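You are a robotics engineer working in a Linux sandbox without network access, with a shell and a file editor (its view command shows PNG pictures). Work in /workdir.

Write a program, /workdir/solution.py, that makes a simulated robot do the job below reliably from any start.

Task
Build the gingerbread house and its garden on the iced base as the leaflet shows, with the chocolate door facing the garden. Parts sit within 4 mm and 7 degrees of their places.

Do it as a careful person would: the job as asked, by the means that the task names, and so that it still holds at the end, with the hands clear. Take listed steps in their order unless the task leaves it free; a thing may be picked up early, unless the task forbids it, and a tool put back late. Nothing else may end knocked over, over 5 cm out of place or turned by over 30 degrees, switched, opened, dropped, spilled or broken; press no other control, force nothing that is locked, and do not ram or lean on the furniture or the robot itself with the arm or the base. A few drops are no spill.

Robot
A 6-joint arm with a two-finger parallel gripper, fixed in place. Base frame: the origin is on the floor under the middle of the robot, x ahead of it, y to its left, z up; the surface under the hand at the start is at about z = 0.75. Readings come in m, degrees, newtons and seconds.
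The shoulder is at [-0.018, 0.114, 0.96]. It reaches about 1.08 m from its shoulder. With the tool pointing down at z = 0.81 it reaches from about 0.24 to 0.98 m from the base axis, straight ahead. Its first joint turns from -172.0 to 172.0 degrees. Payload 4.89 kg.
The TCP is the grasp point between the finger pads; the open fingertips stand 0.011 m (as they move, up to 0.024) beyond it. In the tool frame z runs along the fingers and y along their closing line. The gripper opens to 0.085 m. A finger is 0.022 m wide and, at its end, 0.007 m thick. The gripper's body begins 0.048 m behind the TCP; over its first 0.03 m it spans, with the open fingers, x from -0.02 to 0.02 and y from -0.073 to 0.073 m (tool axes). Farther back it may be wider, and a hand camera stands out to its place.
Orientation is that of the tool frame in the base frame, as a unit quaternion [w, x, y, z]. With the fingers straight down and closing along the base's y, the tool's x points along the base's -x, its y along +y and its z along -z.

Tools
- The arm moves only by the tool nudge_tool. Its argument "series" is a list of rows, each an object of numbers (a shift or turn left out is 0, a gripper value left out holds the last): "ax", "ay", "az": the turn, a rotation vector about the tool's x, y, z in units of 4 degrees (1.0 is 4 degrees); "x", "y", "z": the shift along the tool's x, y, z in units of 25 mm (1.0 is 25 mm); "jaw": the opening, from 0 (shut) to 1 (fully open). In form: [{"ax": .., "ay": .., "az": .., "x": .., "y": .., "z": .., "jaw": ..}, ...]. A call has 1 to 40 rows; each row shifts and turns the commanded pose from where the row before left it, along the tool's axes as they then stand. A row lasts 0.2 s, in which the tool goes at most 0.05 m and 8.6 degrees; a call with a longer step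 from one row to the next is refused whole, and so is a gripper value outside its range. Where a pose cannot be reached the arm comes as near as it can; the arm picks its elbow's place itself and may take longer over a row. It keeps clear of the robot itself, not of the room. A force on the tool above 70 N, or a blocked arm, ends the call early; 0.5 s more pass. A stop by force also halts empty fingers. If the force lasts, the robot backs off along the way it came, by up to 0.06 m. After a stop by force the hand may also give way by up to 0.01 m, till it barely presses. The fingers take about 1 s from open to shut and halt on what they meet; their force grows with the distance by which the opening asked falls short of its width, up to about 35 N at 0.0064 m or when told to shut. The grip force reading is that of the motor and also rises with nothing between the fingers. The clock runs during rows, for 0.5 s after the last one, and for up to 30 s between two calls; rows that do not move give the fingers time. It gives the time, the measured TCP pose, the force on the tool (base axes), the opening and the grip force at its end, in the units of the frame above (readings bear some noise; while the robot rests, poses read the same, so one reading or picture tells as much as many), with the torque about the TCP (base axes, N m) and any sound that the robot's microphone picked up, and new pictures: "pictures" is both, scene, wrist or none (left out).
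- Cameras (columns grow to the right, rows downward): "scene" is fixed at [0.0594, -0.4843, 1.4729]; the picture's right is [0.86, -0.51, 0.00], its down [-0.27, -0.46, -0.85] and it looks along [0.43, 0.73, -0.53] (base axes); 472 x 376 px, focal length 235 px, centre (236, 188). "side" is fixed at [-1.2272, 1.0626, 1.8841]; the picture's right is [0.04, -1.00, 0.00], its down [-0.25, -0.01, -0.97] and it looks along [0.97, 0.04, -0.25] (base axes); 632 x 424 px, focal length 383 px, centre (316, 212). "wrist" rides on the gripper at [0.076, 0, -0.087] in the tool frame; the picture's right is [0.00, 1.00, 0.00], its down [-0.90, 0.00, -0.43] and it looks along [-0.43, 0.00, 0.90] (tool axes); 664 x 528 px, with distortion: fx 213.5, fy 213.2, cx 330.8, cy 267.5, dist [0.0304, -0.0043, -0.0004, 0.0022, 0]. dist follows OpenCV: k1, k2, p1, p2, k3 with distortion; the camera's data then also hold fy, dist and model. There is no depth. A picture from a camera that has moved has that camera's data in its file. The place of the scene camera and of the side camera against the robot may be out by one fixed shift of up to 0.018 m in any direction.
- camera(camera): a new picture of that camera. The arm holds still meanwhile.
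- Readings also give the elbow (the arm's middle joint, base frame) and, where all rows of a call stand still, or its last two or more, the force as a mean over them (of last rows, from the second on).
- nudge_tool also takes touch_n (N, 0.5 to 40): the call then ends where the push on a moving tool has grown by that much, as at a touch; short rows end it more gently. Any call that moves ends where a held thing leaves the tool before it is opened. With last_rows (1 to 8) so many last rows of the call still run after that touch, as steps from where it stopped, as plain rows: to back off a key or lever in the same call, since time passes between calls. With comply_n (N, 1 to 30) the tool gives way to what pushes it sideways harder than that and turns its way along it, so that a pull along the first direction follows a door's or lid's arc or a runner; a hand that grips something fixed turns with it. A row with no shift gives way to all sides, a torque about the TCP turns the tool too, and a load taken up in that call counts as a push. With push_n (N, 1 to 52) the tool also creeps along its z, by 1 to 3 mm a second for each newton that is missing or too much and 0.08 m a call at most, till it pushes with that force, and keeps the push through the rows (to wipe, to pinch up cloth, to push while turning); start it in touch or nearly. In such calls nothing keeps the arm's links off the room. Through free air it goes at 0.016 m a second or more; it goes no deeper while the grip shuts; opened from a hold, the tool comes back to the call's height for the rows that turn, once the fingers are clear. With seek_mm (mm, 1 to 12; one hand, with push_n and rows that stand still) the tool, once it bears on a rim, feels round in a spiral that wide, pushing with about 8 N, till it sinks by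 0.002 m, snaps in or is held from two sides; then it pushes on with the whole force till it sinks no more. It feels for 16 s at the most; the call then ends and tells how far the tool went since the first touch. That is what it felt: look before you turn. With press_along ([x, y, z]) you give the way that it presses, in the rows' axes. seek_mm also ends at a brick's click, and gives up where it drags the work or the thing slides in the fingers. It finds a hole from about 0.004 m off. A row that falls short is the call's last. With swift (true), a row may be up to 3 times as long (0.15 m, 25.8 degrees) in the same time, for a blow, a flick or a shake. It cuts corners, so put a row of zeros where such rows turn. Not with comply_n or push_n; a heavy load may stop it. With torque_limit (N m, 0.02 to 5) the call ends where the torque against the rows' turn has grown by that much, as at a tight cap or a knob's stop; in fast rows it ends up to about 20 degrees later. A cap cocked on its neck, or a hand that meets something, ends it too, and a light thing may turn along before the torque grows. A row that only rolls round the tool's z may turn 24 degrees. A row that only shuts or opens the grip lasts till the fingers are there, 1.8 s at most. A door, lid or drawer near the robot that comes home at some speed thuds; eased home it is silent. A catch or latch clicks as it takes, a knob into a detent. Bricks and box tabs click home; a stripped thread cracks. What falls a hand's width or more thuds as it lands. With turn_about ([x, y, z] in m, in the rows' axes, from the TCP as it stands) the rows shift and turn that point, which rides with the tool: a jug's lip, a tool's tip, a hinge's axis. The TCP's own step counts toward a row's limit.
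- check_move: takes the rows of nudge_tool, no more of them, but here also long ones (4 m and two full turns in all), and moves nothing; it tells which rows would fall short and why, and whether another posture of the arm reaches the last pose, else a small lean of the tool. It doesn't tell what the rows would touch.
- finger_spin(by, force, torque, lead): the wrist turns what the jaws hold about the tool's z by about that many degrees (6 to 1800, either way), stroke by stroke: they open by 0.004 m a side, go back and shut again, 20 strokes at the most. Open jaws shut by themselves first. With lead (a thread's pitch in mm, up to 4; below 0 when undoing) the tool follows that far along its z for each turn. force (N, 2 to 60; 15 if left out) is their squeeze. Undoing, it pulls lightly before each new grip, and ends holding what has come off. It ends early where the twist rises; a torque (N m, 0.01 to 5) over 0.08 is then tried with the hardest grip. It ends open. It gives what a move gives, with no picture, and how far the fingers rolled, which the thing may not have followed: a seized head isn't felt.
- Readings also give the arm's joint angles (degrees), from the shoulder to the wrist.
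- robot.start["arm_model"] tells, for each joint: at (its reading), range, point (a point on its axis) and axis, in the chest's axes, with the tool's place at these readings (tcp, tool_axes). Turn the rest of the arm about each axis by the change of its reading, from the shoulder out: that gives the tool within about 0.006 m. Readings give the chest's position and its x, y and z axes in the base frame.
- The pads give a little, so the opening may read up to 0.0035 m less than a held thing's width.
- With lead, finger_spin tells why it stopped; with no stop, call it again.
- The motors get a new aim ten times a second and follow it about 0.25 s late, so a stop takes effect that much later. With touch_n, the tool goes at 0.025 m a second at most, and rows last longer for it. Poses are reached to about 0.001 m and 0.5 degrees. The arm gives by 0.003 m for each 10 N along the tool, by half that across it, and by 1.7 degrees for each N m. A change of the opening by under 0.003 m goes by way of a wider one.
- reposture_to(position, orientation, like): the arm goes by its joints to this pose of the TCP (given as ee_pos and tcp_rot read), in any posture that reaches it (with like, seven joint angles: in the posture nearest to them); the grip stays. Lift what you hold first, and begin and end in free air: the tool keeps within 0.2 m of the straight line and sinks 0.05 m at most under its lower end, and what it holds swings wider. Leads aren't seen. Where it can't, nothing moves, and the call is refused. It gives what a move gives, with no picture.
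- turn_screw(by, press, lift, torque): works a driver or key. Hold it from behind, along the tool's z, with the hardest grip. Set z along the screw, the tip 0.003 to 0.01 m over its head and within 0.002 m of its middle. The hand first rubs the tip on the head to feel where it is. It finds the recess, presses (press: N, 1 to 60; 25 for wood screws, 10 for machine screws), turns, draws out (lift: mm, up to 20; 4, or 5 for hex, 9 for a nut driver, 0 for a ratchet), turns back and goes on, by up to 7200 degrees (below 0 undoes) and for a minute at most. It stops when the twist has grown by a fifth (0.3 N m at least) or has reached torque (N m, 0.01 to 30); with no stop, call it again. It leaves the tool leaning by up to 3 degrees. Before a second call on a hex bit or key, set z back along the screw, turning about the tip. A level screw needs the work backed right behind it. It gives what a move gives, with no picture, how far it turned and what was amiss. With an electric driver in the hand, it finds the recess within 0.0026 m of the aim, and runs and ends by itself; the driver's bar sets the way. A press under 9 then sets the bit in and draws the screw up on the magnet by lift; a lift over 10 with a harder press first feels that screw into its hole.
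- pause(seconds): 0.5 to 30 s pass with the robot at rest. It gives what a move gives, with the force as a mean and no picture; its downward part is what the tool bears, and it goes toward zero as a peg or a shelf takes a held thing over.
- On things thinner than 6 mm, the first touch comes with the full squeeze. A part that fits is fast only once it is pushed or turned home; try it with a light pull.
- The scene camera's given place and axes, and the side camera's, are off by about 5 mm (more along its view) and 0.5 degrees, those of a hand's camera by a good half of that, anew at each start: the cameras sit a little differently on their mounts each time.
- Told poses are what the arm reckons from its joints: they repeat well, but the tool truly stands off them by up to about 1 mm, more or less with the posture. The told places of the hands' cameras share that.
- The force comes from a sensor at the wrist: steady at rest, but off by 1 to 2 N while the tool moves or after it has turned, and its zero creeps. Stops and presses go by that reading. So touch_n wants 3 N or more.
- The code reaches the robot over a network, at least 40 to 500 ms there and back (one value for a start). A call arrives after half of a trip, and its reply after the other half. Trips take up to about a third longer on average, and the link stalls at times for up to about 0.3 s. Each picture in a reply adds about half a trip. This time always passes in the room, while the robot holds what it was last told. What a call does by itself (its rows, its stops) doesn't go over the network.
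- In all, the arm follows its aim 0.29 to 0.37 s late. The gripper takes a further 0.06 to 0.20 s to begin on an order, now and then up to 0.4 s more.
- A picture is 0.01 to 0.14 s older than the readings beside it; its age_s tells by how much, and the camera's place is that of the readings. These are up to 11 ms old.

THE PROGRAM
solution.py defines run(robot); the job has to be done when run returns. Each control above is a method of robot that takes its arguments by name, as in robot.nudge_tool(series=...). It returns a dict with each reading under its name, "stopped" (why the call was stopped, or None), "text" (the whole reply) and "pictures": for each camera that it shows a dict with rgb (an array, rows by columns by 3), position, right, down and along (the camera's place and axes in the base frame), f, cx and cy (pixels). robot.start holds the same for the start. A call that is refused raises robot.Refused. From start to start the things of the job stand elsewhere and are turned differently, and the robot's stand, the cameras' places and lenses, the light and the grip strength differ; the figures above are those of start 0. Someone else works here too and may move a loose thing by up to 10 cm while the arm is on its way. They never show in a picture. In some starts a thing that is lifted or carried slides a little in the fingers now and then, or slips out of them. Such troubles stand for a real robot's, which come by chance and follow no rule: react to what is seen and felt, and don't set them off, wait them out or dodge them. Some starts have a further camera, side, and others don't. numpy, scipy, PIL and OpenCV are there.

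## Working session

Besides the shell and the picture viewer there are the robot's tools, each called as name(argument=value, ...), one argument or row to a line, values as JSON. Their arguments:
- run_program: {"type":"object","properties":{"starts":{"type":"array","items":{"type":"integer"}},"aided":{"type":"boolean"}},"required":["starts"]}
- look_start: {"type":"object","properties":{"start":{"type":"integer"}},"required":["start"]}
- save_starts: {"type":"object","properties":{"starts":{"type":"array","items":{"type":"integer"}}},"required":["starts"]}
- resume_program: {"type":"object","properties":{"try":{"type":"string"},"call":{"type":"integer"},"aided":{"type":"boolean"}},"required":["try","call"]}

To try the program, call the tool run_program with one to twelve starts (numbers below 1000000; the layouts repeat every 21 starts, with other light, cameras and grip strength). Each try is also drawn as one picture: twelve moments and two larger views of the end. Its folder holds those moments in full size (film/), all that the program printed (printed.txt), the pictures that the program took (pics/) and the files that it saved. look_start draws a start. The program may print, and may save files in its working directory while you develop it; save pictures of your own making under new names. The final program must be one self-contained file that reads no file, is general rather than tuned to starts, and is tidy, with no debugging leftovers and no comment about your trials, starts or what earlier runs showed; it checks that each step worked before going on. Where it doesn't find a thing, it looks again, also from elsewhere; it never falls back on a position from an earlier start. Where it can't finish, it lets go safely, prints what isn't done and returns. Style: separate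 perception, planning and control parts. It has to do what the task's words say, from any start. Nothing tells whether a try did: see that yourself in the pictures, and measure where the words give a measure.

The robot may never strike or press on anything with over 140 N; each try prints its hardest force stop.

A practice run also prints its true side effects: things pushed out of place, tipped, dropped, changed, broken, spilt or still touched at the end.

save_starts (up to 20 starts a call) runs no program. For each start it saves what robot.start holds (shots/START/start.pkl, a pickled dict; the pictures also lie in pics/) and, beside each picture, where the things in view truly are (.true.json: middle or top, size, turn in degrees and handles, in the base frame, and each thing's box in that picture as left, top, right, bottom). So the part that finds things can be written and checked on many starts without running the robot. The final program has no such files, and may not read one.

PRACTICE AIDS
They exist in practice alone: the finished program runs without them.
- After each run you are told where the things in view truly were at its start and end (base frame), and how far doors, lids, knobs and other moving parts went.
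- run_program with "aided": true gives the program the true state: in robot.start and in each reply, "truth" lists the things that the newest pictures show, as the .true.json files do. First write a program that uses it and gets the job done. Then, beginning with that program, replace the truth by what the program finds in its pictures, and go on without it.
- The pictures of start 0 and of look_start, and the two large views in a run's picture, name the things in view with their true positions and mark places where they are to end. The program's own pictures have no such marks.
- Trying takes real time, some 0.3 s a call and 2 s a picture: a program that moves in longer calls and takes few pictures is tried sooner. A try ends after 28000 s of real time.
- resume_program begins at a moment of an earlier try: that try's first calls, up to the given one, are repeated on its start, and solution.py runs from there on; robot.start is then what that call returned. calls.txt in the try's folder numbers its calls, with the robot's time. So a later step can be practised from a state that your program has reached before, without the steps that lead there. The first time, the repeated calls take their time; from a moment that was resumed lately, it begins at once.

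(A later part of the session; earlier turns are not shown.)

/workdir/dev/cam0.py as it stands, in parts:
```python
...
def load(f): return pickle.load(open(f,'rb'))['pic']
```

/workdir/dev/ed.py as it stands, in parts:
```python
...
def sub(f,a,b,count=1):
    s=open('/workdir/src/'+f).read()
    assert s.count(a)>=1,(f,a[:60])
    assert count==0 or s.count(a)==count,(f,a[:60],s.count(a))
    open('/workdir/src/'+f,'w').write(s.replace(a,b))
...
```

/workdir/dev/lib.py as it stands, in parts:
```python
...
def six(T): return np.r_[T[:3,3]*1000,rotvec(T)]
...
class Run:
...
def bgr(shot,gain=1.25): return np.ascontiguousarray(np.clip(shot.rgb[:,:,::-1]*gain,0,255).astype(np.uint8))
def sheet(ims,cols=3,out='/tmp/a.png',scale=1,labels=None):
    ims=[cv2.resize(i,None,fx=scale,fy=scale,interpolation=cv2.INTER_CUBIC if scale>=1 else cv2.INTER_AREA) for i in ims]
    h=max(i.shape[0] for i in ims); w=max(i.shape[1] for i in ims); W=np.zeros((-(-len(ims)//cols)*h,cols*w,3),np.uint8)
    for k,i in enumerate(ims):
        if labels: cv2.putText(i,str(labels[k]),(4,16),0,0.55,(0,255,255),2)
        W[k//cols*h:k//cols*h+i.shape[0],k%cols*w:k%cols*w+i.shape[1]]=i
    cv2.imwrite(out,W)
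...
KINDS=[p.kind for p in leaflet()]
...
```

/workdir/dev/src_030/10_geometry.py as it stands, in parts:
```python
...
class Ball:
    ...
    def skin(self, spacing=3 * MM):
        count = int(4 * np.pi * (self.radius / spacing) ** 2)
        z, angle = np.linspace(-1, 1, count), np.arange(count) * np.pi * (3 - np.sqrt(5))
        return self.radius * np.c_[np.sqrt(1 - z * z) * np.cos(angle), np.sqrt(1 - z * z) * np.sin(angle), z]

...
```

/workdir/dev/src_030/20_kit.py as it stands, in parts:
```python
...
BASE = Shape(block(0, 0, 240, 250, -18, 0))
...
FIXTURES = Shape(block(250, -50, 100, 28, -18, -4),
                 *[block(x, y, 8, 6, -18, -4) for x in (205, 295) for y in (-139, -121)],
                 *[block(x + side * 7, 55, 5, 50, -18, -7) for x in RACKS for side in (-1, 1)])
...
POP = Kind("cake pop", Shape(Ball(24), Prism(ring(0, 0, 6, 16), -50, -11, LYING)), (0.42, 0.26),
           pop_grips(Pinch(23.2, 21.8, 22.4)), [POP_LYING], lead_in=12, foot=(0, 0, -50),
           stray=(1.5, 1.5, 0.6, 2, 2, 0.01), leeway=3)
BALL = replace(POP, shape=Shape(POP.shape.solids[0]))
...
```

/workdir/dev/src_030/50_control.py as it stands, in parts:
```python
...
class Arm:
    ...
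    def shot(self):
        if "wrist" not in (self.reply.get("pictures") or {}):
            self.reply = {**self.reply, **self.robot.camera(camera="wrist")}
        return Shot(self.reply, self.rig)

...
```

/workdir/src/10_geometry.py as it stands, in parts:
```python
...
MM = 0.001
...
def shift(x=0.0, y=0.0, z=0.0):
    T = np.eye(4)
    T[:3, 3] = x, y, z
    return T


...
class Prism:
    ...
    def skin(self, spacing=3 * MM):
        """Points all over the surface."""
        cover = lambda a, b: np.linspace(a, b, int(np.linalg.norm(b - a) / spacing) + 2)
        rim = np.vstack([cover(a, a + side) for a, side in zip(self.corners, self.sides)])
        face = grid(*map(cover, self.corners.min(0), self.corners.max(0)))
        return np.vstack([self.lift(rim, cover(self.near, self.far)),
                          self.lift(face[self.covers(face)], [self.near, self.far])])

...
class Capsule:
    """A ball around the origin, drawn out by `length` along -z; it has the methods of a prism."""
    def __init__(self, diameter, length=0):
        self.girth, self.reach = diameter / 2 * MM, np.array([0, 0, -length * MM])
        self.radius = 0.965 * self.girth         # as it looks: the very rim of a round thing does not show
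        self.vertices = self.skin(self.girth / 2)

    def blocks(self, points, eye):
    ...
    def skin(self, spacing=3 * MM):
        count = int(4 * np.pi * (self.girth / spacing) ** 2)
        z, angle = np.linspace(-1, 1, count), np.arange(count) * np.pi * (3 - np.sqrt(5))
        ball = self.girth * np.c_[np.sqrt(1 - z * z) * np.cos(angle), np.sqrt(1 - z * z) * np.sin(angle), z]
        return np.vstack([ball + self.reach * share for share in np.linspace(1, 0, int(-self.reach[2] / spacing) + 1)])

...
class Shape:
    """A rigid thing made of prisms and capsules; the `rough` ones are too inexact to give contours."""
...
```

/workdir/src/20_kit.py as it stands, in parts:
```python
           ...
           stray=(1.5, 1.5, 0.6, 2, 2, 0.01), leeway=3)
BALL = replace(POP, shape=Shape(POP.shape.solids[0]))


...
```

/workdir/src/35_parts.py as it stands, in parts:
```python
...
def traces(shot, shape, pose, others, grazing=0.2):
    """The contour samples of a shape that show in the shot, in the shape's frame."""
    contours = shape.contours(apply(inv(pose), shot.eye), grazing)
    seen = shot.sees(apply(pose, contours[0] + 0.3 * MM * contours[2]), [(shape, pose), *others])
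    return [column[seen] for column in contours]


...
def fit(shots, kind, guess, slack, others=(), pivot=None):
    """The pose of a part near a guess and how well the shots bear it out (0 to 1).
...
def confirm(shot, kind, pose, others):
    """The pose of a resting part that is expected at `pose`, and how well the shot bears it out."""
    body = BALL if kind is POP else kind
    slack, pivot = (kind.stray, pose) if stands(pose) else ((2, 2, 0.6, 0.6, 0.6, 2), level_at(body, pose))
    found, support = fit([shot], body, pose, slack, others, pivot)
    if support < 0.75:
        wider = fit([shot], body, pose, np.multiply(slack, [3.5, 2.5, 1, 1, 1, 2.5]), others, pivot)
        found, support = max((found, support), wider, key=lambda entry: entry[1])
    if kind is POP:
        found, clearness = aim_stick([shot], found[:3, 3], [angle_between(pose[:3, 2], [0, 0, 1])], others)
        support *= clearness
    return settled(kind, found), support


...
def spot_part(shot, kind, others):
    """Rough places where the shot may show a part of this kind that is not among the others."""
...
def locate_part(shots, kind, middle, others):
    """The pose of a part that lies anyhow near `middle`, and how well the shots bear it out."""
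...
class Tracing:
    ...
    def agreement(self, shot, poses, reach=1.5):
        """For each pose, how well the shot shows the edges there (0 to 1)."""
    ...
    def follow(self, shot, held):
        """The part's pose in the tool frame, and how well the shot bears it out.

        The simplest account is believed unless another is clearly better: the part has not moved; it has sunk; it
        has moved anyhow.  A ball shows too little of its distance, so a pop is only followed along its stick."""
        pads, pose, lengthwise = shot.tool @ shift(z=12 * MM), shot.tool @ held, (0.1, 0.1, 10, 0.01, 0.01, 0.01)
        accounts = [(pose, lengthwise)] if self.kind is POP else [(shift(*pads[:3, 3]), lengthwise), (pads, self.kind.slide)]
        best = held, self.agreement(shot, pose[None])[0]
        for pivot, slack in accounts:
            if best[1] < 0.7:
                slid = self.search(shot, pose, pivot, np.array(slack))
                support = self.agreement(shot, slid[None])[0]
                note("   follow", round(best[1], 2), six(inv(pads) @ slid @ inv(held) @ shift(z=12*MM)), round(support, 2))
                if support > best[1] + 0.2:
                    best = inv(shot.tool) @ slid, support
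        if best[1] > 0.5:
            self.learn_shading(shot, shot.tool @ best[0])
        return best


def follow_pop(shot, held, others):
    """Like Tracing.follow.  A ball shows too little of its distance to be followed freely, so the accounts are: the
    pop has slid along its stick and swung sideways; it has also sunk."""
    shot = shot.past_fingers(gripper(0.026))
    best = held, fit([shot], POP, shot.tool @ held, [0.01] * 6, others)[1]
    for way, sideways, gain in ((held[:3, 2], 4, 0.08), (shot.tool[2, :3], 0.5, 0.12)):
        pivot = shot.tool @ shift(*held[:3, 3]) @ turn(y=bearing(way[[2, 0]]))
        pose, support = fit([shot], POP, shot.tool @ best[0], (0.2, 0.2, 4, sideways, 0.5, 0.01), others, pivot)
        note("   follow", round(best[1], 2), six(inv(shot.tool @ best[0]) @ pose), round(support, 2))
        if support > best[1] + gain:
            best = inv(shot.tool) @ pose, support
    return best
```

```bash
cd /workdir && cat src/60_job.py src/90_debug.py; cat dev/build.sh dev/brief.sh dev/ev_pop2.py dev/ev_held.py
```

```text
# ============================================================================================= job

SWEEP = [(0.2, -0.11), (0.17, 0.08), (0.02, -0.15), (-0.22, -0.11), (-0.22, 0.08), (0.32, -0.13), (0, 0.1), (-0.36, -0.05)]
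OVERVIEW = hand(0, 0.02, 0.18, 90, -10), hand(-0.05, -0.09, 0.12, 90, 10), hand(0.05, -0.09, 0.12, 90, 10)


@dataclass
class Hold:
    """The part in the hand.  Its `pose` stays the one that it was taken from."""
    part: Part
    plan: Plan
    held: np.ndarray     # its pose in the tool frame
    tracing: Tracing

    @property
    def square(self):
        """Whether it is a plate that is held by its faces."""
        return self.part.kind in PLATES and abs(self.plan.grip.tool[1, 1]) > 0.9

    @property
    def loose(self):
        """Whether it has moved too far in the fingers to be set into its place."""
        slide = shift(z=-12 * MM) @ self.held @ self.plan.grip.tool @ shift(z=12 * MM)
        distance, angle = apart(slide, np.eye(4))
        return distance > 8.5 * MM or angle > 8 or self.square and (abs(slide[0, 3]) > 3 * MM or angle > 1.5)


class Job:
    def __init__(self, robot):
        self.arm, self.parts = Arm(robot), leaflet()
        self.base, self.hold, self.door_found = np.eye(4), None, False

    def things(self, *but):
        but = [*but, self.hold and self.hold.part]
        return [(BASE, self.base), (FIXTURES, np.eye(4)),
                *[(part.kind.shape, part.pose) for part in self.parts if not part.missing and part not in but]]

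    def planner(self, *but):
        return Planner(self.arm.kinematics, self.arm.rig.kit, self.things(*but))

    def travel(self, goal, opening):
        """Takes the empty hand past everything to the goal, and a picture there."""
        arm = self.arm
        route = self.planner().route(arm.pose, goal, round(max(arm.opening, opening), 3))
        if not arm.move(*route, stride=0.045, opening=opening, look=True):
            raise Trouble("the arm was stopped on its way")
        return arm.shot()

    def route_for(self, pose, clearance):
        arm, hold = self.arm, self.hold
        load = apply(hold.held, hold.part.kind.shape.skin)
        return self.planner().route(arm.pose, pose @ inv(hold.held), round(arm.opening, 3), load, clearance)

    def carry(self, pose):
        """Takes the held part to this pose: low, slowly, and with a look at it every few centimetres."""
        hold, clearance = self.hold, 4.5 * MM
        for _ in range(6):
            held = hold.held
            for leg in legs(self.route_for(pose, clearance), 0.04 if hold.square else 0.1):
                arrived = self.arm.move(*leg, stride=0.012, touch_n=5, look=True)
                self.feel()
                if not arrived or hold.held is not held:
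                    break
            else:
                return
            clearance += 3 * MM * (hold.held is held)
        raise Trouble("it could not be carried there")

    def look(self, view):
        return self.travel(self.planner().viewpoint(view), 0.04)

    # ------------------------------------------------------------------------------------- finding

    def find_base(self):
        """Finds the iced base and calibrates the camera on it."""
        arm = self.arm
        sweep = [hand(*apply(turn(z=way), [reach, 0, BASE_HEIGHT + 0.3]), way, 15)
                 for reach in (0.48, 0.38) for way in (25, -15, 60)]
        for view in [None, *sweep]:
            if view is not None:
                arm.move(inv(arm.rig.kit) @ view, look=True)
            base, score = spot_base(arm.shot())
            note("spot", score)
            if score < 0.65:
                continue
            arm.rig.kit = arm.rig.kit @ base
            arm.move(raised(hand(0, 0.02, 0, 90, -15), arm.pose[2, 3]), hand(0, 0.02, 0.2, 90, -15), look=True)
            base, score = spot_base(arm.shot())
            note("spot", score)
            if score < 0.75:
                continue
            arm.rig.kit = arm.rig.kit @ base
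            shots = []
            for close in (hand(0.05, -0.01, 0.11, 0, -10), hand(0, 0.04, 0.08, 90, -20), hand(0, -0.02, 0.12, 90, 20),
                          hand(-0.05, -0.01, 0.11, 180, -10)):
                arm.move(close, look=True)
                shots.append(arm.shot())
            rig, share = calibrate(shots, arm.rig)
            note("calibrate", six(rig.kit), six(inv(CAMERA_MOUNT) @ rig.mount), rig.gain, share)
            if share > 0.7:
                arm.rig = rig
                return
            arm.move(hand(0, 0, 0.3, 90))
        raise Hopeless("the iced base was not found")

    def follow_base(self, shot):
        """The base's pose in this shot, if it shows.  Where it has been pushed, the parts on it have gone along."""
        load = [(self.hold.part.kind.shape, shot.tool @ self.hold.held)] if self.hold else []
        base, share = follow_base(shot, self.base, self.things()[1:] + load)
        note("   register", six(base), share)
        if share < 0.55:
            return None
        if np.dot(apart(base, self.base), [1, 2 * MM]) > 1.5 * MM:
            level = shift(*base[:2, 3]) @ turn(z=bearing(base[:3, 0]))
            for part in self.parts:
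                if part.seated:
                    part.pose = level @ inv(self.base) @ part.pose
            self.base = level
        return base

    def search(self, part):
        """Looks for a missing part: first where it was last, then all over the board."""
        kind, rejected = part.kind, []
        height = max(0.09, kind.shape.size + 0.01)
        for x, y in [part.pose[:2, 3], *SWEEP] * 2:
            with suppress(Trouble):
                wide = self.look(hand(x, y + 0.02, max(height, 0.14), 90))
                for middle in spot_part(wide, kind, self.things()):
                    if sum(np.linalg.norm(middle - place) < 0.02 for place in rejected) >= 2:
                        continue
                    views = [(-0.05, 0.04, -10), (0.05, 0.04, -10), (0, -0.05, 5)][:2 + (kind is not POP or bool(rejected))]
                    shots = [self.look(hand(middle[0] + dx, middle[1] + dy, height, 90, lean)) for dx, dy, lean in views]
                    pose, support = locate_part([wide, *shots], kind, middle, self.things())
                    note("search", kind.name, middle * 1000, six(pose), support)
                    if support > 0.6:
                        part.pose, part.missing = pose, False
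                        self.door_found &= kind is not GABLE
                        return
                    rejected.append(middle)
        raise Hopeless(f"a {kind.name} was not found")

    def find_door(self, front):
        """Makes `front`, the gable for the garden's side, the one with the door, and its -y face the door's."""
        gables = [part for part in self.parts if part.kind is GABLE and not part.missing and stands(part.pose)]
        for back in (0.0, 0.03):
            for half, gable in product((180, 0), gables):
                pose = gable.pose @ turn(z=half)
                along = min((0, 180), key=lambda way: abs(wrap(bearing(pose[:3, 0]) + way - 90)))
                view = pose @ shift(y=-0.07) @ turn(z=along) @ hand(-0.035 - back, 0, 0.135, 0, 35)
                strength = door_strength(self.look(view), pose, self.things(gable))
                note("door", strength)
                if strength > 0.5:
                    gable.pose, front.pose = front.pose, pose
                    self.door_found = True
                    return
        front.missing = True
        raise Trouble("its door was not found")

    # ------------------------------------------------------------------------------------ one part

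    def approach(self, part):
        """Hovers over the part till it is seen right under the hand; gives the plan for taking it."""
        kind = part.kind
        for _ in range(4):
            plan = self.planner(part).take(part, [self.base @ seat for seat in part.seats])
            shot = self.travel(withdrawn(part.pose @ plan.grip.tool, 0.055), plan.opening)
            pose, support = confirm(shot, kind, part.pose, self.things(part))
            note("fit", kind.name, six(pose), six(inv(part.pose) @ pose), support, "grip", kind.grips.index(plan.grip), plan.opening, plan.cost, None if plan.rest is None else six(plan.rest))
            if support < 0.55:
                break
            (distance, angle), part.pose = apart(pose, part.pose), pose
            if distance < 4 * MM and angle < 6:
                return plan
        part.missing = True
        raise Trouble("it is not where it was")

    def pick(self, part, plan):
        arm, kind, grasp = self.arm, part.kind, part.pose @ plan.grip.tool
        arm.move(withdrawn(grasp, 48 * MM))
        arm.move(grasp, stride=0.005, touch_n=4)
        if apart(arm.pose, grasp)[0] > 3 * MM or not arm.squeeze(plan.grip.pinch):
            part.failed.append(plan.grip)
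            arm.grip(plan.opening)
            arm.move(withdrawn(grasp, 0.055), stride=0.012)
            raise Trouble("the fingers did not get hold of it")
        shot = arm.shot()
        off = inv(shot.tool) @ grasp
        held = step([off[0, 3] / MM, 0, off[2, 3] / MM, 0, rotvec(off)[1], 0]) @ inv(plan.grip.tool)
        self.hold = Hold(part, plan, held, Tracing(shot, kind, held))
        up = part.pose[:3, 2] if part.pose[2, 2] > 0.7 else np.array([0, 0, 1])
        arm.move(shift(*up * 14 * MM) @ grasp, stride=0.005, look=True)
        self.feel()

    def watch(self):
        """Follows the carried part where it has slid in the fingers; tells whether it is seen in them."""
        arm, hold = self.arm, self.hold
        hold.held, support = hold.tracing.follow(arm.shot(), hold.held)
        arm.lost &= support < 0.6
        return support > 0.4 and not arm.lost

    def feel(self):
        if not self.watch() or self.hold.loose:
            raise Trouble("it has slipped in the fingers")

    def place(self, part):
        """Sets the carried part into its place, feeling about for it if it does not go in at once."""
        arm, hold, kind = self.arm, self.hold, part.kind
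        seats = [self.base @ seat for seat in part.seats]
        seat = inv(self.base) @ self.planner().seat(seats, hold.held, hold.plan.grip.pinch.opening(7))
        self.carry(self.base @ seat @ shift(z=(kind.lead_in + 5) * MM))
        for _ in range(4):
            base = self.follow_base(arm.shot())
            if base is None:
                raise Trouble("the base is not where it was")
            above = base @ seat @ shift(*nudge(part.misses) * kind.leeway * MM, (kind.lead_in + 2.5) * MM)
            arm.align(above @ inv(hold.held), apply(hold.held, kind.feet), -above[:3, 2])
            if self.insert(base @ seat):
                return self.let_go(base @ seat)
            part.misses += 1
            arm.move(above @ shift(z=4 * MM) @ inv(hold.held), stride=0.01, look=True)
            self.feel()
        raise Trouble("it does not go into its place")

    def insert(self, goal):
        """Lowers the carried part into its place, a short way at first; tells whether it went in or fell there."""
        arm, hold, kind = self.arm, self.hold, self.hold.part.kind
        start = kind.lead_in + 2.5
        for high, low in pairwise([start, start - 7, 0.3] if start > 9 else [start, 0.3]):
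            arm.advance(goal[:3, 2] * (low - high) * MM, stride=0.0015 if high - low < 20 else 0.003, touch_n=5, look=True)
            seen = self.watch()
            if arm.lost:
                break
            errors = (apply(inv(goal) @ arm.pose @ hold.held, kind.feet) - kind.feet) / MM
            note("   seated", six(inv(goal) @ arm.pose @ hold.held), errors.ravel(), seen)
            if not seen or errors[:, 2].max() > low + 2.2 or np.abs(errors[:, :2]).max() > 2.5 + kind.leeway:
                return False
        return True

    def let_go(self, pose):
        """Opens the fingers on the carried part, which is at this pose, and leaves it.

        They only ease off at first, so that they stop it if it starts to tip."""
        hold, self.hold = self.hold, None
        hold.part.pose = pose
        for play in (2.5, 7):
            self.arm.grip(hold.plan.grip.pinch.opening(play))
        self.arm.move(withdrawn(self.arm.pose, 0.055), stride=0.012, look=True)

    def set_down(self, pose, beyond=MM):
        """Lowers the carried part gently from a little above this pose till it rests, and lets go."""
        arm, aim = self.arm, pose @ self.hold.plan.grip.tool
        arm.move(raised(aim, arm.pose[2, 3]), stride=0.005, touch_n=5)
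        for _ in range(2):
            if arm.pose[2, 3] > aim[2, 3] + 2 * MM:
                arm.move(shift(z=-beyond) @ aim, stride=0.002, touch_n=3)
        self.let_go(pose)

    def free_hand(self):
        """Sets the carried part down safely, however it hangs in the fingers.  If it has gone, it counts as missing."""
        arm, hold, part, plan = self.arm, self.hold, self.hold.part, self.hold.plan
        hold.held = inv(plan.grip.tool)
        here = arm.pose @ hold.held
        try:
            if arm.lost:
                raise Trouble("it is gone")
            if np.dot(apart(raised(part.pose, here[2, 3]), here), [1, MM]) < 4 * MM:
                return self.set_down(part.pose)
            pose, beyond = (part.pose if plan.rest is None else plan.rest), MM
            if hold.square and plan.rest is None:
                pose, beyond = self.planner().landing(part.kind, here, plan.grip), 6 * MM
            note("   landing", six(pose))
            if not arm.move(*self.route_for(shift(z=0.025) @ pose, 0.025), stride=0.012, touch_n=8):
                raise Trouble("it could not be carried there")
            self.set_down(pose, beyond)
        except Trouble as trouble:
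            note("trouble again:", trouble)
            if not arm.lost:
                lowest = apply(arm.pose @ hold.held, part.kind.shape.skin)[:, 2].min()
                arm.advance([0, 0, BOARD - lowest], stride=0.003, touch_n=3)
            part.missing = True
            self.let_go(arm.pose @ hold.held)

    def sits(self, part):
        """Whether the part is thought to be in its place.  A pop has to stand upright, or it sags further."""
        seats = [self.base @ seat for seat in part.seats]
        if part.kind is POP:
            off = (part.pose - seats[0])[:3, 3] / MM
            return np.linalg.norm(off[:2]) < 1.8 + 0.5 * part.settings and abs(off[2]) < 2.5
        middle = part.kind.shape.middle
        return any(distance < 3 * MM and angle < 5 for distance, angle in (apart(seat @ middle, part.pose @ middle) for seat in seats))

    def inspect(self, part, shots):
        """Looks at a part that has been let go in its place; it counts as missing if the shots do not show it there."""
        kind = part.kind
        for scale in (1, 3):
            slack = scale * np.array([1.5, 1.5, 0.3, 0.01, 0.01, 0.01] if kind is POP else [0.7] * 6)
            pose, support = fit(shots, BALL if kind is POP else kind, part.pose, slack, self.things(part))
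            note("   inspect", kind.name, six(inv(part.pose) @ pose), support)
            if support > 0.6:
                part.pose = pose
                break
        part.seated = support > 0.6 and self.sits(part)
        part.missing = not part.seated

    def install(self, part):
        """Gets one part into its place, from wherever it is or comes to be."""
        for count in range(20):
            try:
                if count:
                    self.follow_base(self.look(hand(*self.base[:2, 3] + [0, -0.02], 0.19, 90, -10)))
                if part.missing:
                    self.search(part)
                if len(part.seats) == 1 and not self.door_found and stands(part.pose):
                    self.find_door(part)
                if self.sits(part):
                    part.seated = True
                    return
                plan = self.approach(part)
                self.pick(part, plan)
                if plan.rest is not None:
                    self.carry(shift(z=0.008) @ plan.rest)
                    self.set_down(plan.rest)
                    continue
                self.place(part)
                part.settings += 1
                self.inspect(part, [self.arm.shot()])
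                if part.seated:
                    return
            except Trouble as trouble:
                note("trouble:", trouble)
                if self.hold:
                    self.free_hand()
        raise Hopeless("it would not go into its place")

    def review(self):
        """Looks over the finished work.  The walls and gables are right if the roof on them is."""
        shots = [self.look(self.base @ view) for view in OVERVIEW]
        self.follow_base(shots[0])
        for part in self.parts:
            if part.kind not in (WALL, GABLE):
                self.inspect(part, shots)

    def build(self):
        self.find_base()
        for part in self.parts:
            if part.missing:
                self.search(part)
        for _ in range(3):
            for part in self.parts:
                if not part.seated:
                    note("=====", part.kind.name)
                    self.install(part)
            note("===== review")
            self.review()
            if all(part.seated for part in self.parts):
                return
        raise Hopeless("the last look did not show every part in its place")

    def stand_clear(self):
        if self.hold:
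            self.free_hand()
        self.arm.move(raised(self.arm.pose, 0.2), touch_n=8)


def run(robot):
    job = Job(robot)
    try:
        job.build()
    except (Trouble, Hopeless) as trouble:
        note("TROUBLE", trouble)
        left = [part.kind.name for part in job.parts if not part.seated]
        print(f"Stopped because {trouble}.  Not in place: {', '.join(left)}.")
    else:
        print("The house and its garden are built.")
    with suppress(Trouble):
        job.stand_clear()


# ---- debug wrapper
import pickle as _pk, time as _tm, traceback as _tb, sys as _sys
np.set_printoptions(precision=2, suppress=True, floatmode='fixed', sign=' ', linewidth=200)
_LOG = open("log.txt", "w")
def note(*a):
    print(*[round(float(x), 3) if isinstance(x, float) else x for x in a], file=_LOG, flush=True)
def six(T): return np.r_[T[:3, 3] * 1000, rotvec(T)]
class _Spy:
    def __init__(s, robot):
        s._r = robot; s.start = robot.start; s.Refused = robot.Refused; s.calls = []; s.n = 0; s.job = None
    def __getattr__(s, name):
        f = getattr(s._r, name)
        def g(**k):
            o = f(**k); s.n += 1
            if 'ee_pos' not in o: o = {**s.job.arm.reply, **o}
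            d = {a: b for a, b in o.items() if a != 'pictures'}
            d['pictures'] = {c: {a: b for a, b in p.items() if a != 'rgb'} for c, p in (o.get('pictures') or {}).items()}
            for c, p in d['pictures'].items(): p['sum'] = int(np.asarray(o['pictures'][c]['rgb'], np.int64).sum())
            d['call'] = name; d['args'] = k; d['n'] = s.n
            j = s.job; rig = j.arm.rig
            d['kit'] = rig.kit; d['mount'] = rig.mount; d['gain'] = rig.gain
            d['parts'] = [None if p.missing else p.pose for p in j.parts]; d['held'] = j.hold and j.hold.held; d['carried'] = j.parts.index(j.hold.part) if j.hold else None
            T = inv(rig.kit) @ reading_pose(o); where = f"{T[:3,3]*1000} h{heading_of(T):.0f} l{angle_between(T[:3,2],[0,0,-1]):.0f}"
            s.calls.append(d)
            extra = [l[:110] for l in o['text'].split('\n') if l.split(':')[0] not in ('time','ee_pos','tcp_rot','wrist_force','wrist_torque','width','gripper_force','joint angles','elbow','chest position','chest axes','pictures','mean force') and not l.startswith(('joints allow','truth'))]
            if name != 'check_move':
                note(f"  #{s.n} t{o.get('time')} {name[:1]}{len(k.get('series',[])) or ''} {where} F{o.get('wrist_force')} w{o.get('width')} g{o.get('gripper_force')}", 'PIC' if d['pictures'] else '', *[f'{a}={b}' for a, b in k.items() if a not in ('series','pictures','camera')], *extra)
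            return o
        return g
_run = run
_init = Job.__init__
def _init2(self, robot):
    robot.job = self; _init(self, robot)
Job.__init__ = _init2
def run(robot):
    spy = _Spy(robot); t = _tm.time()
    try: _run(spy)
    except Exception:
        note(_tb.format_exc()); raise
    finally:
        _pk.dump(spy.calls, open('calls.pkl', 'wb')); note('real time', _tm.time() - t, 'cpu', _tm.process_time(), _sys.version)
#!/bin/bash
# build.sh            debug build;  build.sh final;  build.sh exp FILE (FILE redefines run)
cd /workdir/src
if [ "$1" = final ]; then cat [1-8]*.py | grep -v '^ *note(' > ../solution.py
elif [ "$1" = exp ]; then cat [1-8]*.py $2 9*.py > ../solution.py
else cat [1-9]*.py > ../solution.py; fi
python3 -m py_compile ../solution.py
#!/bin/bash
# brief.sh RUN [START]: one line a part, with troubles
for d in /workdir/runs/$(printf %03d $1)_start${2:-*}; do echo "## $d"; python3 - $d <<'P'
import sys,re
n=0; cur=''
for l in open(sys.argv[1]+'/log.txt'):
    l=l.rstrip()
    if l.startswith('  #'):
        n=int(l.split()[0][1:])
        if 'left the tool' in l: cur+=f' L#{n}'
        if 'crash' in l: cur+=f' CRASH#{n}'
        if 'thud' in l: cur+=f' THUD#{n}'
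    elif l.startswith('====='): print(cur); cur=l[6:]+f'#{n+1}:'
    elif l.startswith('fit'): cur+=' fit(%s,g%s%s)'%(re.search(r'\] ([\d.]+) grip',l)[1][:4],re.search(r'grip (\d+)',l)[1],'' if l.endswith('None') else 'D')
    elif l.startswith('   align'): cur+=' a'+l.split()[1]
    elif l.startswith('trouble') or l.startswith('TROUBLE'): cur+=f' [#{n} {l.split(" ",1)[1][:36]}]'
    elif l.startswith('search'): cur+=' search(%s)'%l.split()[-1][:4]
    elif l.startswith('door'): cur+=' door(%s)'%l.split()[-1][:4]
    elif l.startswith('   landing'): cur+=' land'
    elif l.startswith('   inspect'): cur+=' i'+l.split()[-1][:4]
    elif l.startswith('real time'): cur+=' | '+l[:32]
    elif l.startswith('Traceback'): cur+=' TRACEBACK'
print(cur)
P
done
from lib import *
cs=pickle.load(open('pops.pkl','rb')); SH=[k.shape for k in KINDS]+[BASE,FIXTURES]; R={}
rows={'1':[],'m':[]}
for c in cs[int(sys.argv[1])::2]:
    r=R.setdefault(c['d'],None) or Run(c['d']); R={c['d']:r}
    others=[(SH[i],p) for i,p in c['others']]
    shots=[r.shot(n) for n in c['ns'][:3]]; true=shift(*c['ball'])@turn(z=bearing(c['way']))@turn(y=-c['tilt'])
    for tag in '1m'[:1+(len(shots)>1)]:
        pose,s=confirm(shots[-1],POP,shift(.002,-.002)@true@turn(x=20),others) if 0 else confirm(shots[-1],POP,shift(.002,-.002)@true,others) if tag=='1' else locate_part(shots,POP,c['rough'][0],others)
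        e=(np.linalg.norm(pose[:3,3]-c['ball'])*1000,abs(wrap(bearing(-pose[:3,2])-bearing(c['way']))),abs(angle_between(pose[:3,2],[0,0,1])-c['tilt']),s)
        rows[tag].append(e)
        if e[0]>2.5 or e[1]>5 or e[2]>8 or s<0.65: print(c['d'][-12:],c['ns'][:3],tag,(c['ball']*1000).round(),c['tilt'],np.array(e))
for k,v in rows.items(): print(k,len(v),*np.percentile(v,[10,50,90],axis=0))
from lib import *
import lib; lib.note=lambda *a:0
for a in sys.argv[1:]:
    k,st=map(int,a.split('/')); r=Run(k,st)
    for i,n0,held0,ns in holds_of(r):
        if i not in (9,10): continue
        held=held0; out=[]
        for n in ns[:14]:
            sh=r.shot(n)
            if sh.tool[2,3]>0.09 or r.calls[n]['width']>0.024: break
            h,s=follow_pop(sh,held,[(BASE,np.eye(4)),(FIXTURES,np.eye(4))])
            out.append('%s%.0f/%.0f'%('*'*(h is not held),s*10,np.linalg.norm(true_move(r,n,i,h)))); held=h
            if s<0.3: break
        print(a,n0,' '.join(out))
```

```bash
cd /workdir/dev && cat ed.py && cat > /tmp/t.py <<'E'
from ed import *
sub('10_geometry','''        self.girth, self.reach = diameter / 2 * MM, np.array([0, 0, -length * MM])
        self.radius = 0.965 * self.girth         # as it looks: the very rim of a round thing does not show
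        self.vertices = self.skin(self.girth / 2)
''','''        self.radius, self.reach = diameter / 2 * MM, np.array([0, 0, -length * MM])
        self.vertices = self.skin(self.radius / 2)
''')
sub('10_geometry','(self.girth / spacing)','(self.radius / spacing)')
sub('10_geometry','ball = self.girth *','ball = self.radius *')
sub('20_kit','''BALL = replace(POP, shape=Shape(POP.shape.solids[0]))
''','''BALL = replace(POP, shape=Shape(Capsule(24)))
RAISED_POP = replace(POP, shape=Shape(Capsule(23.2), Capsule(5.8, 47)))      # it looks a little smaller so
RAISED_BALL = replace(POP, shape=Shape(Capsule(23.2)))
''')
sub('35_parts','''    body = BALL if kind is POP else kind
''','''    body = kind if kind is not POP else BALL
''')
sub('35_parts','''        has moved anyhow.  A ball shows too little of its distance, so a pop is only followed along its stick."""
        pads, pose, lengthwise = shot.tool @ shift(z=12 * MM), shot.tool @ held, (0.1, 0.1, 10, 0.01, 0.01, 0.01)
        accounts = [(pose, lengthwise)] if self.kind is POP else [(shift(*pads[:3, 3]), lengthwise), (pads, self.kind.slide)]
        best = held, self.agreement(shot, pose[None])[0]
        for pivot, slack in accounts:
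''','''        has moved anyhow."""
        pads, pose = shot.tool @ shift(z=12 * MM), shot.tool @ held
        best = held, self.agreement(shot, pose[None])[0]
        for pivot, slack in (shift(*pads[:3, 3]), (0.1, 0.1, 10, 0.01, 0.01, 0.01)), (pads, self.kind.slide):
''')
sub('35_parts','fit([shot], POP, shot.tool @ held,','fit([shot], RAISED_POP, shot.tool @ held,')
sub('35_parts','fit([shot], POP, shot.tool @ best[0],','fit([shot], RAISED_POP, shot.tool @ best[0],')
E
python3 - < /tmp/t.py; ./build.sh; (python3 ev_pop2.py 0 > /tmp/o0 2>&1 & python3 ev_pop2.py 1 > /tmp/o1 2>&1; wait; cat /tmp/o0 /tmp/o1)
```

```text
import re
def sub(f,a,b,count=1):
    s=open('/workdir/src/'+f).read()
    assert s.count(a)>=1,(f,a[:60])
    assert count==0 or s.count(a)==count,(f,a[:60],s.count(a))
    open('/workdir/src/'+f,'w').write(s.replace(a,b))
def swap(f,start,end,new):
    """replace from the line that begins with start up to (not including) end"""
    s=open('/workdir/src/'+f).read()
    assert s.count(start)==1,(f,start,s.count(start))
    i=s.index(start); j=len(s) if end is None else s.index(end,i+len(start))
    open('/workdir/src/'+f,'w').write(s[:i]+new+s[j:])
025_start106 [7, 8] 1 [147.00  99.00  -6.00] 79 [ 0.61  4.51  0.00  0.65]
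025_start106 [7, 8] m [147.00  99.00  -6.00] 79 [ 2.94  1.51  0.00  0.82]
025_start109 [11, 12, 207] m [ -20.00 -205.00  -15.00] 89 [ 2.55  0.71  4.00  0.72]
025_start111 [6, 8, 9] m [ 182.00 -176.00   -7.00] 79 [ 4.20  2.28  0.00  0.77]
028_start111 [7, 8, 10] 1 [ 104.00 -151.00   -6.00] 79 [ 0.65  1.76  0.00  0.62]
028_start111 [7, 8, 10] m [ 104.00 -151.00   -6.00] 79 [ 2.68  0.26  0.00  0.83]
029_start108 [224, 226, 230] m [ 181.00 -158.00   -5.00] 79 [ 6.74  3.11  0.00  0.88]
030_start113 [7, 10, 11] m [ 187.00 -162.00   -6.00] 74 [ 3.19  2.64  5.00  0.85]
030_start113 [275] 1 [ 258.00 -129.00   -6.00] 79 [ 0.25  0.70  0.00  0.65]
030_start113 [321, 323, 324] 1 [ 258.00 -134.00   -6.00] 79 [ 0.59  2.41  0.00  0.62]
030_start113 [321, 323, 324] m [ 258.00 -134.00   -6.00] 79 [ 6.79  2.41  0.00  0.99]
030_start113 [377, 379] 1 [ 161.00 -165.00   -6.00] 79 [ 0.50  0.61  0.00  0.62]
030_start113 [377, 379] m [ 161.00 -165.00   -6.00] 79 [ 7.68  0.61  0.00  0.98]
030_start115 [6, 7, 8] 1 [ 199.00 -163.00   -6.00] 79 [ 0.60  1.58  0.00  0.60]
030_start115 [6, 7, 8] m [ 199.00 -163.00   -6.00] 79 [ 2.48  1.58  0.00  0.65]
030_start115 [305, 307, 311] m [ 161.00 -165.00   -6.00] 79 [ 3.74  0.47  0.00  0.83]
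030_start116 [12, 13] 1 [233.00 108.00  -6.00] 79 [ 0.81  2.92  0.00  0.62]
030_start116 [254, 256, 260] 1 [ -19.00 -166.00   -6.00] 79 [ 0.97  6.32  0.00  0.69]
030_start117 [6, 7, 8] m [ 148.00 -100.00   -6.00] 79 [ 2.61  0.76  0.00  0.80]
030_start117 [45, 47, 51] m [148.00 -98.00  -6.00] 79 [ 9.92  1.49  3.00  0.87]
1 44 [ 0.37  0.49  0.00  0.63] [ 0.60  1.47  0.00  0.75] [ 0.94  3.55  0.70  0.92]
m 33 [ 0.64  0.47  0.00  0.73] [ 2.11  1.36  0.00  0.83] [ 6.24  2.69  1.80  0.92]
025_start107 [205, 207, 210] m [-74.00 -31.00  12.00] 78 [ 45.08  41.93  59.00   0.86]
025_start109 [205, 206, 207] 1 [-36.00 -34.00  42.00] 33 [ 0.55  5.44  0.00  0.65]
025_start111 [7, 8, 10] 1 [ 104.00 -151.00   -7.00] 79 [ 0.77  2.13  0.00  0.65]
025_start111 [7, 8, 10] m [ 104.00 -151.00   -7.00] 79 [ 2.70  0.63  0.00  0.84]
027_start106 [7, 8] 1 [147.00  99.00  -6.00] 79 [ 0.48  1.46  0.00  0.60]
027_start106 [7, 8] m [147.00  99.00  -6.00] 79 [ 2.65  0.04  0.00  0.81]
028_start109 [50, 52, 56] m [ 151.00 -160.00   -6.00] 79 [ 2.64  0.90  0.00  0.82]
028_start109 [82, 84] 1 [  12.00 -166.00   -6.00] 79 [ 0.78  0.83  0.00  0.60]
028_start109 [82, 84] m [  12.00 -166.00   -6.00] 79 [ 2.98  0.67  0.00  0.78]
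028_start111 [6, 8, 9] m [ 182.00 -176.00   -6.00] 79 [ 4.24  2.38  0.00  0.85]
029_start108 [211, 215] m [196.00 132.00  -6.00] 70 [ 4.91  2.67  3.00  0.94]
030_start112 [12, 13, 235] 1 [183.00 109.00  -6.00] 79 [   1.37  165.37    0.00    0.93]
030_start112 [290, 292, 293] m [195.00 -15.00  -6.00] 79 [ 7.20  1.42  0.00  0.89]
030_start113 [281, 286, 287] 1 [ 253.00 -130.00   -6.00] 80 [ 0.41  3.59  1.00  0.62]
030_start113 [383] 1 [ 161.00 -165.00   -6.00] 79 [ 0.38  2.83  0.00  0.65]
030_start114 [10, 11, 163] m [ 132.00 -176.00   -6.00] 79 [ 3.44  4.61  0.00  0.77]
031_start114 [10, 11, 46] 1 [ 132.00 -176.00   -6.00] 79 [ 0.56  3.19  0.00  0.60]
031_start114 [10, 11, 46] m [ 132.00 -176.00   -6.00] 79 [ 2.59  3.19  0.00  0.75]
031_start115 [6, 7, 8] 1 [ 199.00 -163.00   -6.00] 79 [ 0.59  1.42  0.00  0.52]
031_start115 [6, 7, 8] m [ 199.00 -163.00   -6.00] 79 [ 2.24  1.42  0.00  0.62]
031_start116 [30, 31, 48] m [233.00 106.00  -6.00] 79 [ 4.35  3.49  0.00  0.83]
1 44 [ 0.45  0.39  0.00  0.63] [ 0.59  2.08  0.00  0.75] [ 1.13  3.56  1.00  0.93]
m 38 [ 0.53  0.29  0.00  0.75] [ 1.72  1.91  0.00  0.83] [ 4.27  2.83  3.30  0.92]Traceback (most recent call last):
  File "<stdin>", line 2, in <module>
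  File "/workdir/dev/ed.py", line 3, in sub
    s=open('/workdir/src/'+f).read()
      ~~~~^^^^^^^^^^^^^^^^^^^
FileNotFoundError: [Errno 2] No such file or directory: '/workdir/src/10_geometry'
```

```bash
cd /workdir/dev && sed -i "s/sub('\([0-9a-z_]*\)',/sub('\1.py',/" /tmp/t.py && python3 - < /tmp/t.py && ./build.sh && (python3 ev_pop2.py 0 > /tmp/o0 2>&1 & python3 ev_pop2.py 1 > /tmp/o1 2>&1; wait; cat /tmp/o0 /tmp/o1); cat lib.py | head -80
```

```text
025_start111 [217, 279] m [ 102.00 -150.00   -7.00] 79 [ 4.36  0.47  0.00  0.82]
031_start116 [28, 29] m [ -14.00 -154.00   -6.00] 78 [ 8.58  0.71  1.00  0.92]
1 44 [ 0.15  0.36  0.00  0.78] [ 0.33  1.70  0.00  0.94] [ 0.65  3.34  1.00  1.00]
m 33 [ 0.19  0.52  0.00  0.88] [ 0.36  1.51  0.00  0.97] [ 1.29  2.69  1.00  0.99]
025_start107 [205, 207, 210] m [-74.00 -31.00  12.00] 78 [ 45.15  25.43  50.00   1.00]
029_start108 [211, 215] m [196.00 132.00  -6.00] 70 [ 0.50  2.67  9.00  0.95]
030_start112 [12, 13, 235] 1 [183.00 109.00  -6.00] 79 [   1.87  163.87    0.00    0.86]
030_start114 [10, 11, 163] m [ 132.00 -176.00   -6.00] 79 [ 2.36  6.11  0.00  0.80]
1 44 [ 0.10  0.33  0.00  0.75] [ 0.45  2.08  0.00  0.92] [ 0.93  3.65  1.00  1.00]
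m 38 [ 0.20  0.62  0.00  0.84] [ 0.46  1.91  0.00  0.95] [ 0.88  3.01  3.00  1.00]
import glob,pickle,json,os,sys,time
for _f in sorted(glob.glob('/workdir/src/[0-9]*.py')):
    if not _f.endswith('debug.py'): exec(compile(open(_f).read(),_f,'exec'))
np.set_printoptions(precision=2,suppress=True,floatmode='fixed',sign=' ',linewidth=180)
def six(T): return np.r_[T[:3,3]*1000,rotvec(T)]
def note(*a): print(*a)
def rundir(k,s='*'): return k if isinstance(k,str) else sorted(glob.glob('/workdir/runs/%03d_start%s'%(k,s)))[0]
class Run:
    def __init__(s,k,start='*'):
        s.dir=rundir(k,start); s.calls={c['n']:c for c in pickle.load(open(s.dir+'/calls.pkl','rb'))}
        s.files=sorted(glob.glob(s.dir+'/pics/*_wrist.png')); s.pics=[n for n,c in s.calls.items() if 'wrist' in c['pictures']]
        s.map=dict(zip(s.pics[::-1],s.files[::-1]))
        s.rig=Rig(s.last['kit'],s.last['mount'],s.last.get('gain',np.ones(3)*1.1))
    def reply(s,n):
        c=dict(s.calls[n]); rgb=cv2.imread(s.map[n])[:,:,::-1]
        assert int(rgb.astype(np.int64).sum())==c['pictures']['wrist']['sum']
        c['pictures']={'wrist':dict(c['pictures']['wrist'],rgb=rgb)}; return c
    @property
    def last(s): return s.calls[max(s.calls)]
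    @property
    def kit(s): return s.rig.kit
    def shot(s,n): return Shot(s.reply(n),s.rig)
def bgr(shot,gain=1.25): return np.ascontiguousarray(np.clip(shot.rgb[:,:,::-1]*gain,0,255).astype(np.uint8))
def sheet(ims,cols=3,out='/tmp/a.png',scale=1,labels=None):
    ims=[cv2.resize(i,None,fx=scale,fy=scale,interpolation=cv2.INTER_CUBIC if scale>=1 else cv2.INTER_AREA) for i in ims]
    h=max(i.shape[0] for i in ims); w=max(i.shape[1] for i in ims); W=np.zeros((-(-len(ims)//cols)*h,cols*w,3),np.uint8)
    for k,i in enumerate(ims):
        if labels: cv2.putText(i,str(labels[k]),(4,16),0,0.55,(0,255,255),2)
        W[k//cols*h:k//cols*h+i.shape[0],k%cols*w:k%cols*w+i.shape[1]]=i
    cv2.imwrite(out,W)
def show(r,ns,cols=4,scale=0.75,box=(0,0,664,440),out='/tmp/a.png'):
    r=r if isinstance(r,Run) else Run(r); sheet([bgr(r.shot(n))[box[1]:box[3],box[0]:box[2]] for n in ns],cols,out,scale,ns)
def overlay(shot,things,box=None,scale=3,others=(),gain=1.4):
    box=box or (0,0,664,528); im=cv2.resize(bgr(shot,gain)[box[1]:box[3],box[0]:box[2]],None,fx=scale,fy=scale,interpolation=cv2.INTER_CUBIC)
    for shape,at in things:
        P,_,N,rim=shape.contours(apply(inv(at),shot.eye)); seen=shot.sees(apply(at,P+N*0.0003),list(things)+list(others))
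        if seen.any():
            for u,k in zip((shot.project(apply(at,P[seen]))-box[:2]+0.5)*scale-0.5,rim[seen]): cv2.circle(im,tuple(np.round(u).astype(int)),1,(255,255,0) if k else (0,255,255),-1)
    return im
def rect(shot,at,xr,zr,res=0.00017,gain=1.6,y=0):
    import cam0
    class C:
        pic={'rgb':np.clip(shot.rgb,0,255).astype(np.uint8)}; proj=staticmethod(shot.project)
    return cam0.ortho(C,apply(at,[0,y,0]),at[:3,0],at[:3,2],xr,zr,res,gain)
def start_shot(k):
    d=pickle.load(open(f'/workdir/shots/{k}/start.pkl','rb')); return Shot(d,Rig())
def truth(r,n):
    out=[]
    for t in r.calls[n].get('truth',[]):
        out.append((t['name'],np.round(apply(inv(r.kit),t['centre'])*1000,1),round(wrap(t['yaw']+45)),t['tilt']))
    return out
NAMES=['wall','wall','gable','gable','roof','roof','candy','tree','tree','pop','pop','fence','fence']
MID={'wall':36.5,'gable':50.5,'roof':14,'candy':0,'tree':41,'pop':-19,'fence':22.5}
def true_held(r,n):
    """truth of carried part: centre in tool frame minus believed, tilt"""
    c=r.calls[n]; i=c['carried']
    if i is None or not c.get('truth'): return None
    tool=inv(r.kit)@reading_pose(c); mid=apply(tool@c['held'],[0,0,MID[NAMES[i]]*MM])
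    ts=[(np.linalg.norm(apply(inv(r.kit),t['centre'])-mid),t) for t in c['truth'] if NAMES[i] in t['name'] and 'leaflet' not in t['name']]
    if not ts: return None
    t=min(ts,key=lambda x:x[0])[1]
    return (apply(inv(tool),apply(inv(r.kit),t['centre']))-apply(inv(tool),mid))*1000,t['tilt'],round(wrap(t['yaw']+45))
def listing(k,st,a=0,b=9999,W=150,calls=True):
    r=Run(k,st); n=0
    for l in open(r.dir+'/log.txt'):
        l=l.rstrip()
        if l.startswith('  #'):
            n=int(l.split()[0][1:])
            if not a<=n<=b: continue
            th=true_held(r,n) if n in r.pics else None
            if calls or th is not None: print(l[:W].replace('  ',' ').replace('  ',' '),'' if th is None else 'TRUE %s tilt %s yaw %s'%(np.round(th[0],1),th[1],th[2]))
        elif a<=n<=b: print(l[:W].replace('  ',' '))
def span(k,st,name):
    r=Run(k,st); n=0; out=[]; cur=None
    for l in open(r.dir+'/log.txt'):
        if l.startswith('  #'): n=int(l.split()[0][1:])
        if l.startswith('====='):
            if cur: out.append((cur,n)); cur=None
            if name in l: cur=n+1
    if cur: out.append((cur,n))
```

```bash
cd /workdir/dev && cat > /tmp/t.py <<'E'
from lib import *
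r=Run(30,112); a=bgr(r.shot(235)); r=Run(25,107)
sheet([a]+[bgr(r.shot(n)) for n in (205,207,210)],2,scale=0.9,labels=[235,205,207,210])
E
python3 - < /tmp/t.py
```

```text
(no output)
```

View /tmp/a.png

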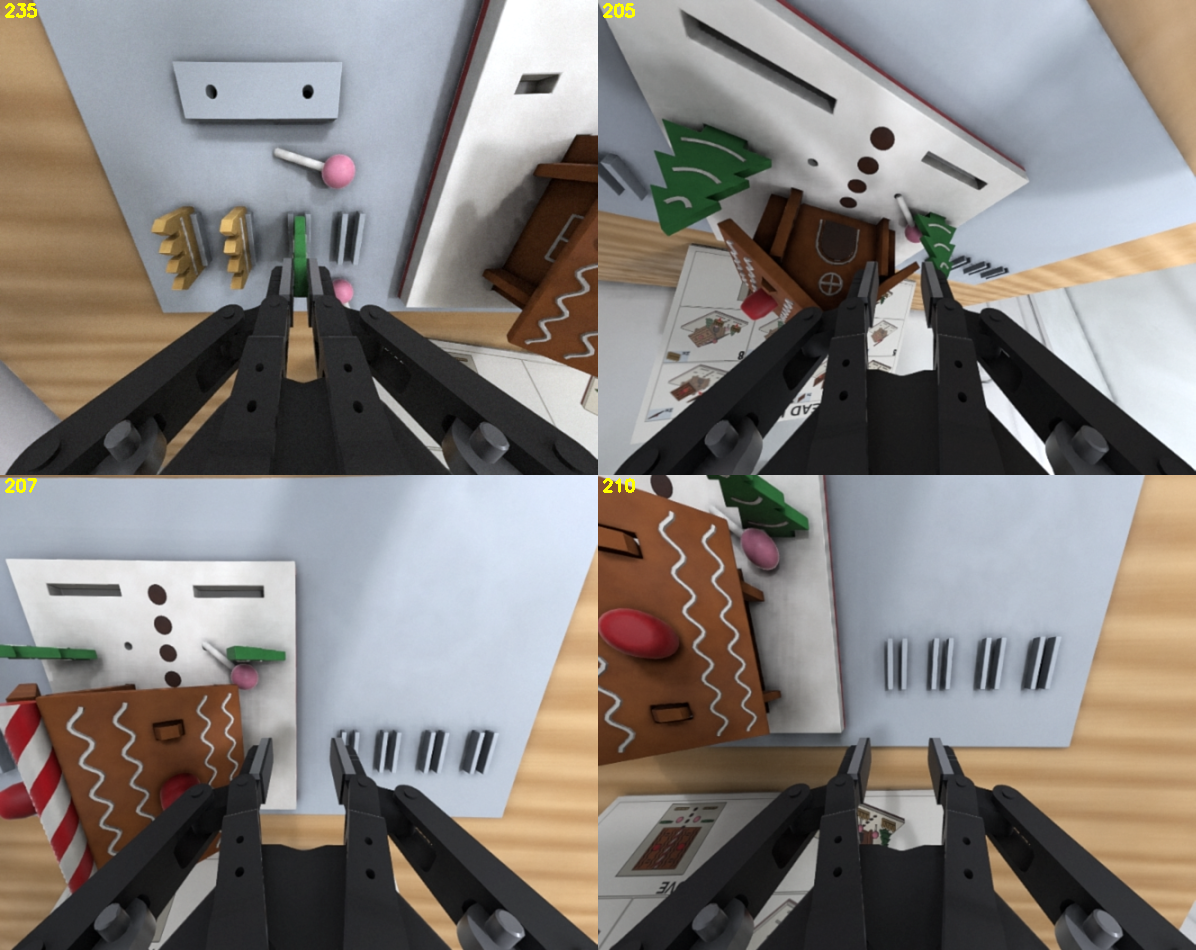

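```bash
cd /workdir/dev && sed -n 80,140p lib.py | cut -c1-220; cat > /tmp/t.py <<'E'
from lib import *
cs=pickle.load(open('pops.pkl','rb')); SH=[k.shape for k in KINDS]+[BASE,FIXTURES]
for c in cs:
    if '025_start107' in c['d'] and 205 in c['ns']:
        r=Run(c['d']); others=[(SH[i],p) for i,p in c['others']]
        shots=[r.shot(n) for n in c['ns'][:3]]
        print(c['ball']*1000,np.array(c['rough'])*1000,[ (i) for i,p in c['others']])
        for s in shots: print(np.array(spot_part(s,POP,others))*1000)
        pose,s=locate_part(shots,POP,c['rough'][0],others); print(six(pose),s)
        for sh in shots: print(len(traces(sh,BALL.shape,pose,others)[0]))
E
python3 - < /tmp/t.py
```

```text
    if cur: out.append((cur,n))
    return out
def jumps(k,st,tol=1.5):
    """truth entries that appear at a new place while not carried"""
    r=Run(k,st); known=[]
    for n,c in r.calls.items():
        if not c.get('truth') or not c['pictures']: continue
        tool=(inv(r.kit)@reading_pose(c))[:3,3]*1000
        for name,p,yaw,tilt in truth(r,n):
            if any(a==name and np.linalg.norm(p-q)<tol for a,q in known): continue
            new=sum(a==name for a,q in known)>=(2 if any(w in name for w in('wall','roof','tree','pop','fence')) else 1)
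            if c['carried'] is not None and NAMES[c['carried']] in name and np.linalg.norm(p-tool)<70: continue
            known.append((name,p))
            if new or 'pop' in name: print(f'  #{n} t{c["time"]}',name,p,yaw,tilt)
KINDS=[p.kind for p in leaflet()]
def things_at(r,n,shot=None):
    c=r.calls[n]; out=[(KINDS[i].shape,p) for i,p in enumerate(c['parts']) if p is not None and i!=c['carried']]
    if c['carried'] is not None and shot is not None: out.append((KINDS[c['carried']].shape,shot.tool@c['held']))
    return out
def before(k,st,word):
    """call numbers of the pictures that precede log lines with this word"""
    r=Run(k,st); n=0; out=[]
    for l in open(r.dir+'/log.txt'):
        if l.startswith('  #'):
            if 'PIC' in l: n=int(l.split()[0][1:])
        elif word in l: out.append(n)
    return out
def kin_of(r):
    """Kinematics from the layout's saved start (same arm for all)"""
    d=pickle.load(open('/workdir/shots/0/start.pkl','rb')); return Kinematics(d)
def holds_of(r):
    """(part index, tracing picture, first held, later pictures) for each hold of a run"""
    out=[]; prev=None
    for n,c in r.calls.items():
        i=c['carried']
        if i is not None and prev is None: out.append([i,max(m for m in r.pics if m<n),c['held'],[]])
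        if i is not None and n in r.pics: out[-1][3].append(n)
        prev=i
    return out
def true_move(r,n,i,held):
    c=r.calls[n]; tool=inv(r.kit)@reading_pose(c); mid=apply(tool@held,[0,0,MID[NAMES[i]]*MM])
    ts=[apply(inv(r.kit),t['centre']) for t in c.get('truth',[]) if NAMES[i] in t['name'] and 'leaflet' not in t['name']]
    if not ts: return np.full(3,np.nan)
    t=min(ts,key=lambda t:np.linalg.norm(t-mid)); return (apply(inv(tool),t)-apply(inv(tool),mid))*1000
import re
def L(k,st,a,b):
    r=Run(k,st); n=0
    for l in open(r.dir+'/log.txt'):
        l=l.rstrip()
        if l.startswith('  #'):
            n=int(l.split()[0][1:])
            if not a<=n<=b: continue
            th=true_held(r,n) if n in r.pics else None
            l=re.sub(r" t[\d.]+","",l,count=1); l=re.sub(r'(\.\d)\d',r'\1',l[:l.index(']')])+l[l.index(']'):]
            l=l.replace('touch_n=','T').replace(' PIC','').replace('stopped in row','STOP')
            print(re.sub(' +',' ',l)[:120],'' if th is None else 'TRUE %s t%s y%s'%(np.round(th[0],1).tolist(),th[1],th[2]))
        elif a<=n<=b and not l.startswith(('   register','   align')): print(re.sub(' +',' ',l)[:100])
[-73.68 -31.21  12.25] [[-93.62   3.46  -8.82]
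 [-72.20 -30.23   8.19]
 [-72.77 -32.10  10.68]
 [-70.26 -30.65   4.94]] [13, 14, 0, 0, 2, 2, 4, 4, 6, 7, 7, 9, 9, 11, 11]
[]
[[-72.20 -30.23   8.19]]
[[-72.77 -32.10  10.68]]
[-95.42   1.74  -9.67  -2.93 -27.90 -11.76] 1.0
8
0
0
```

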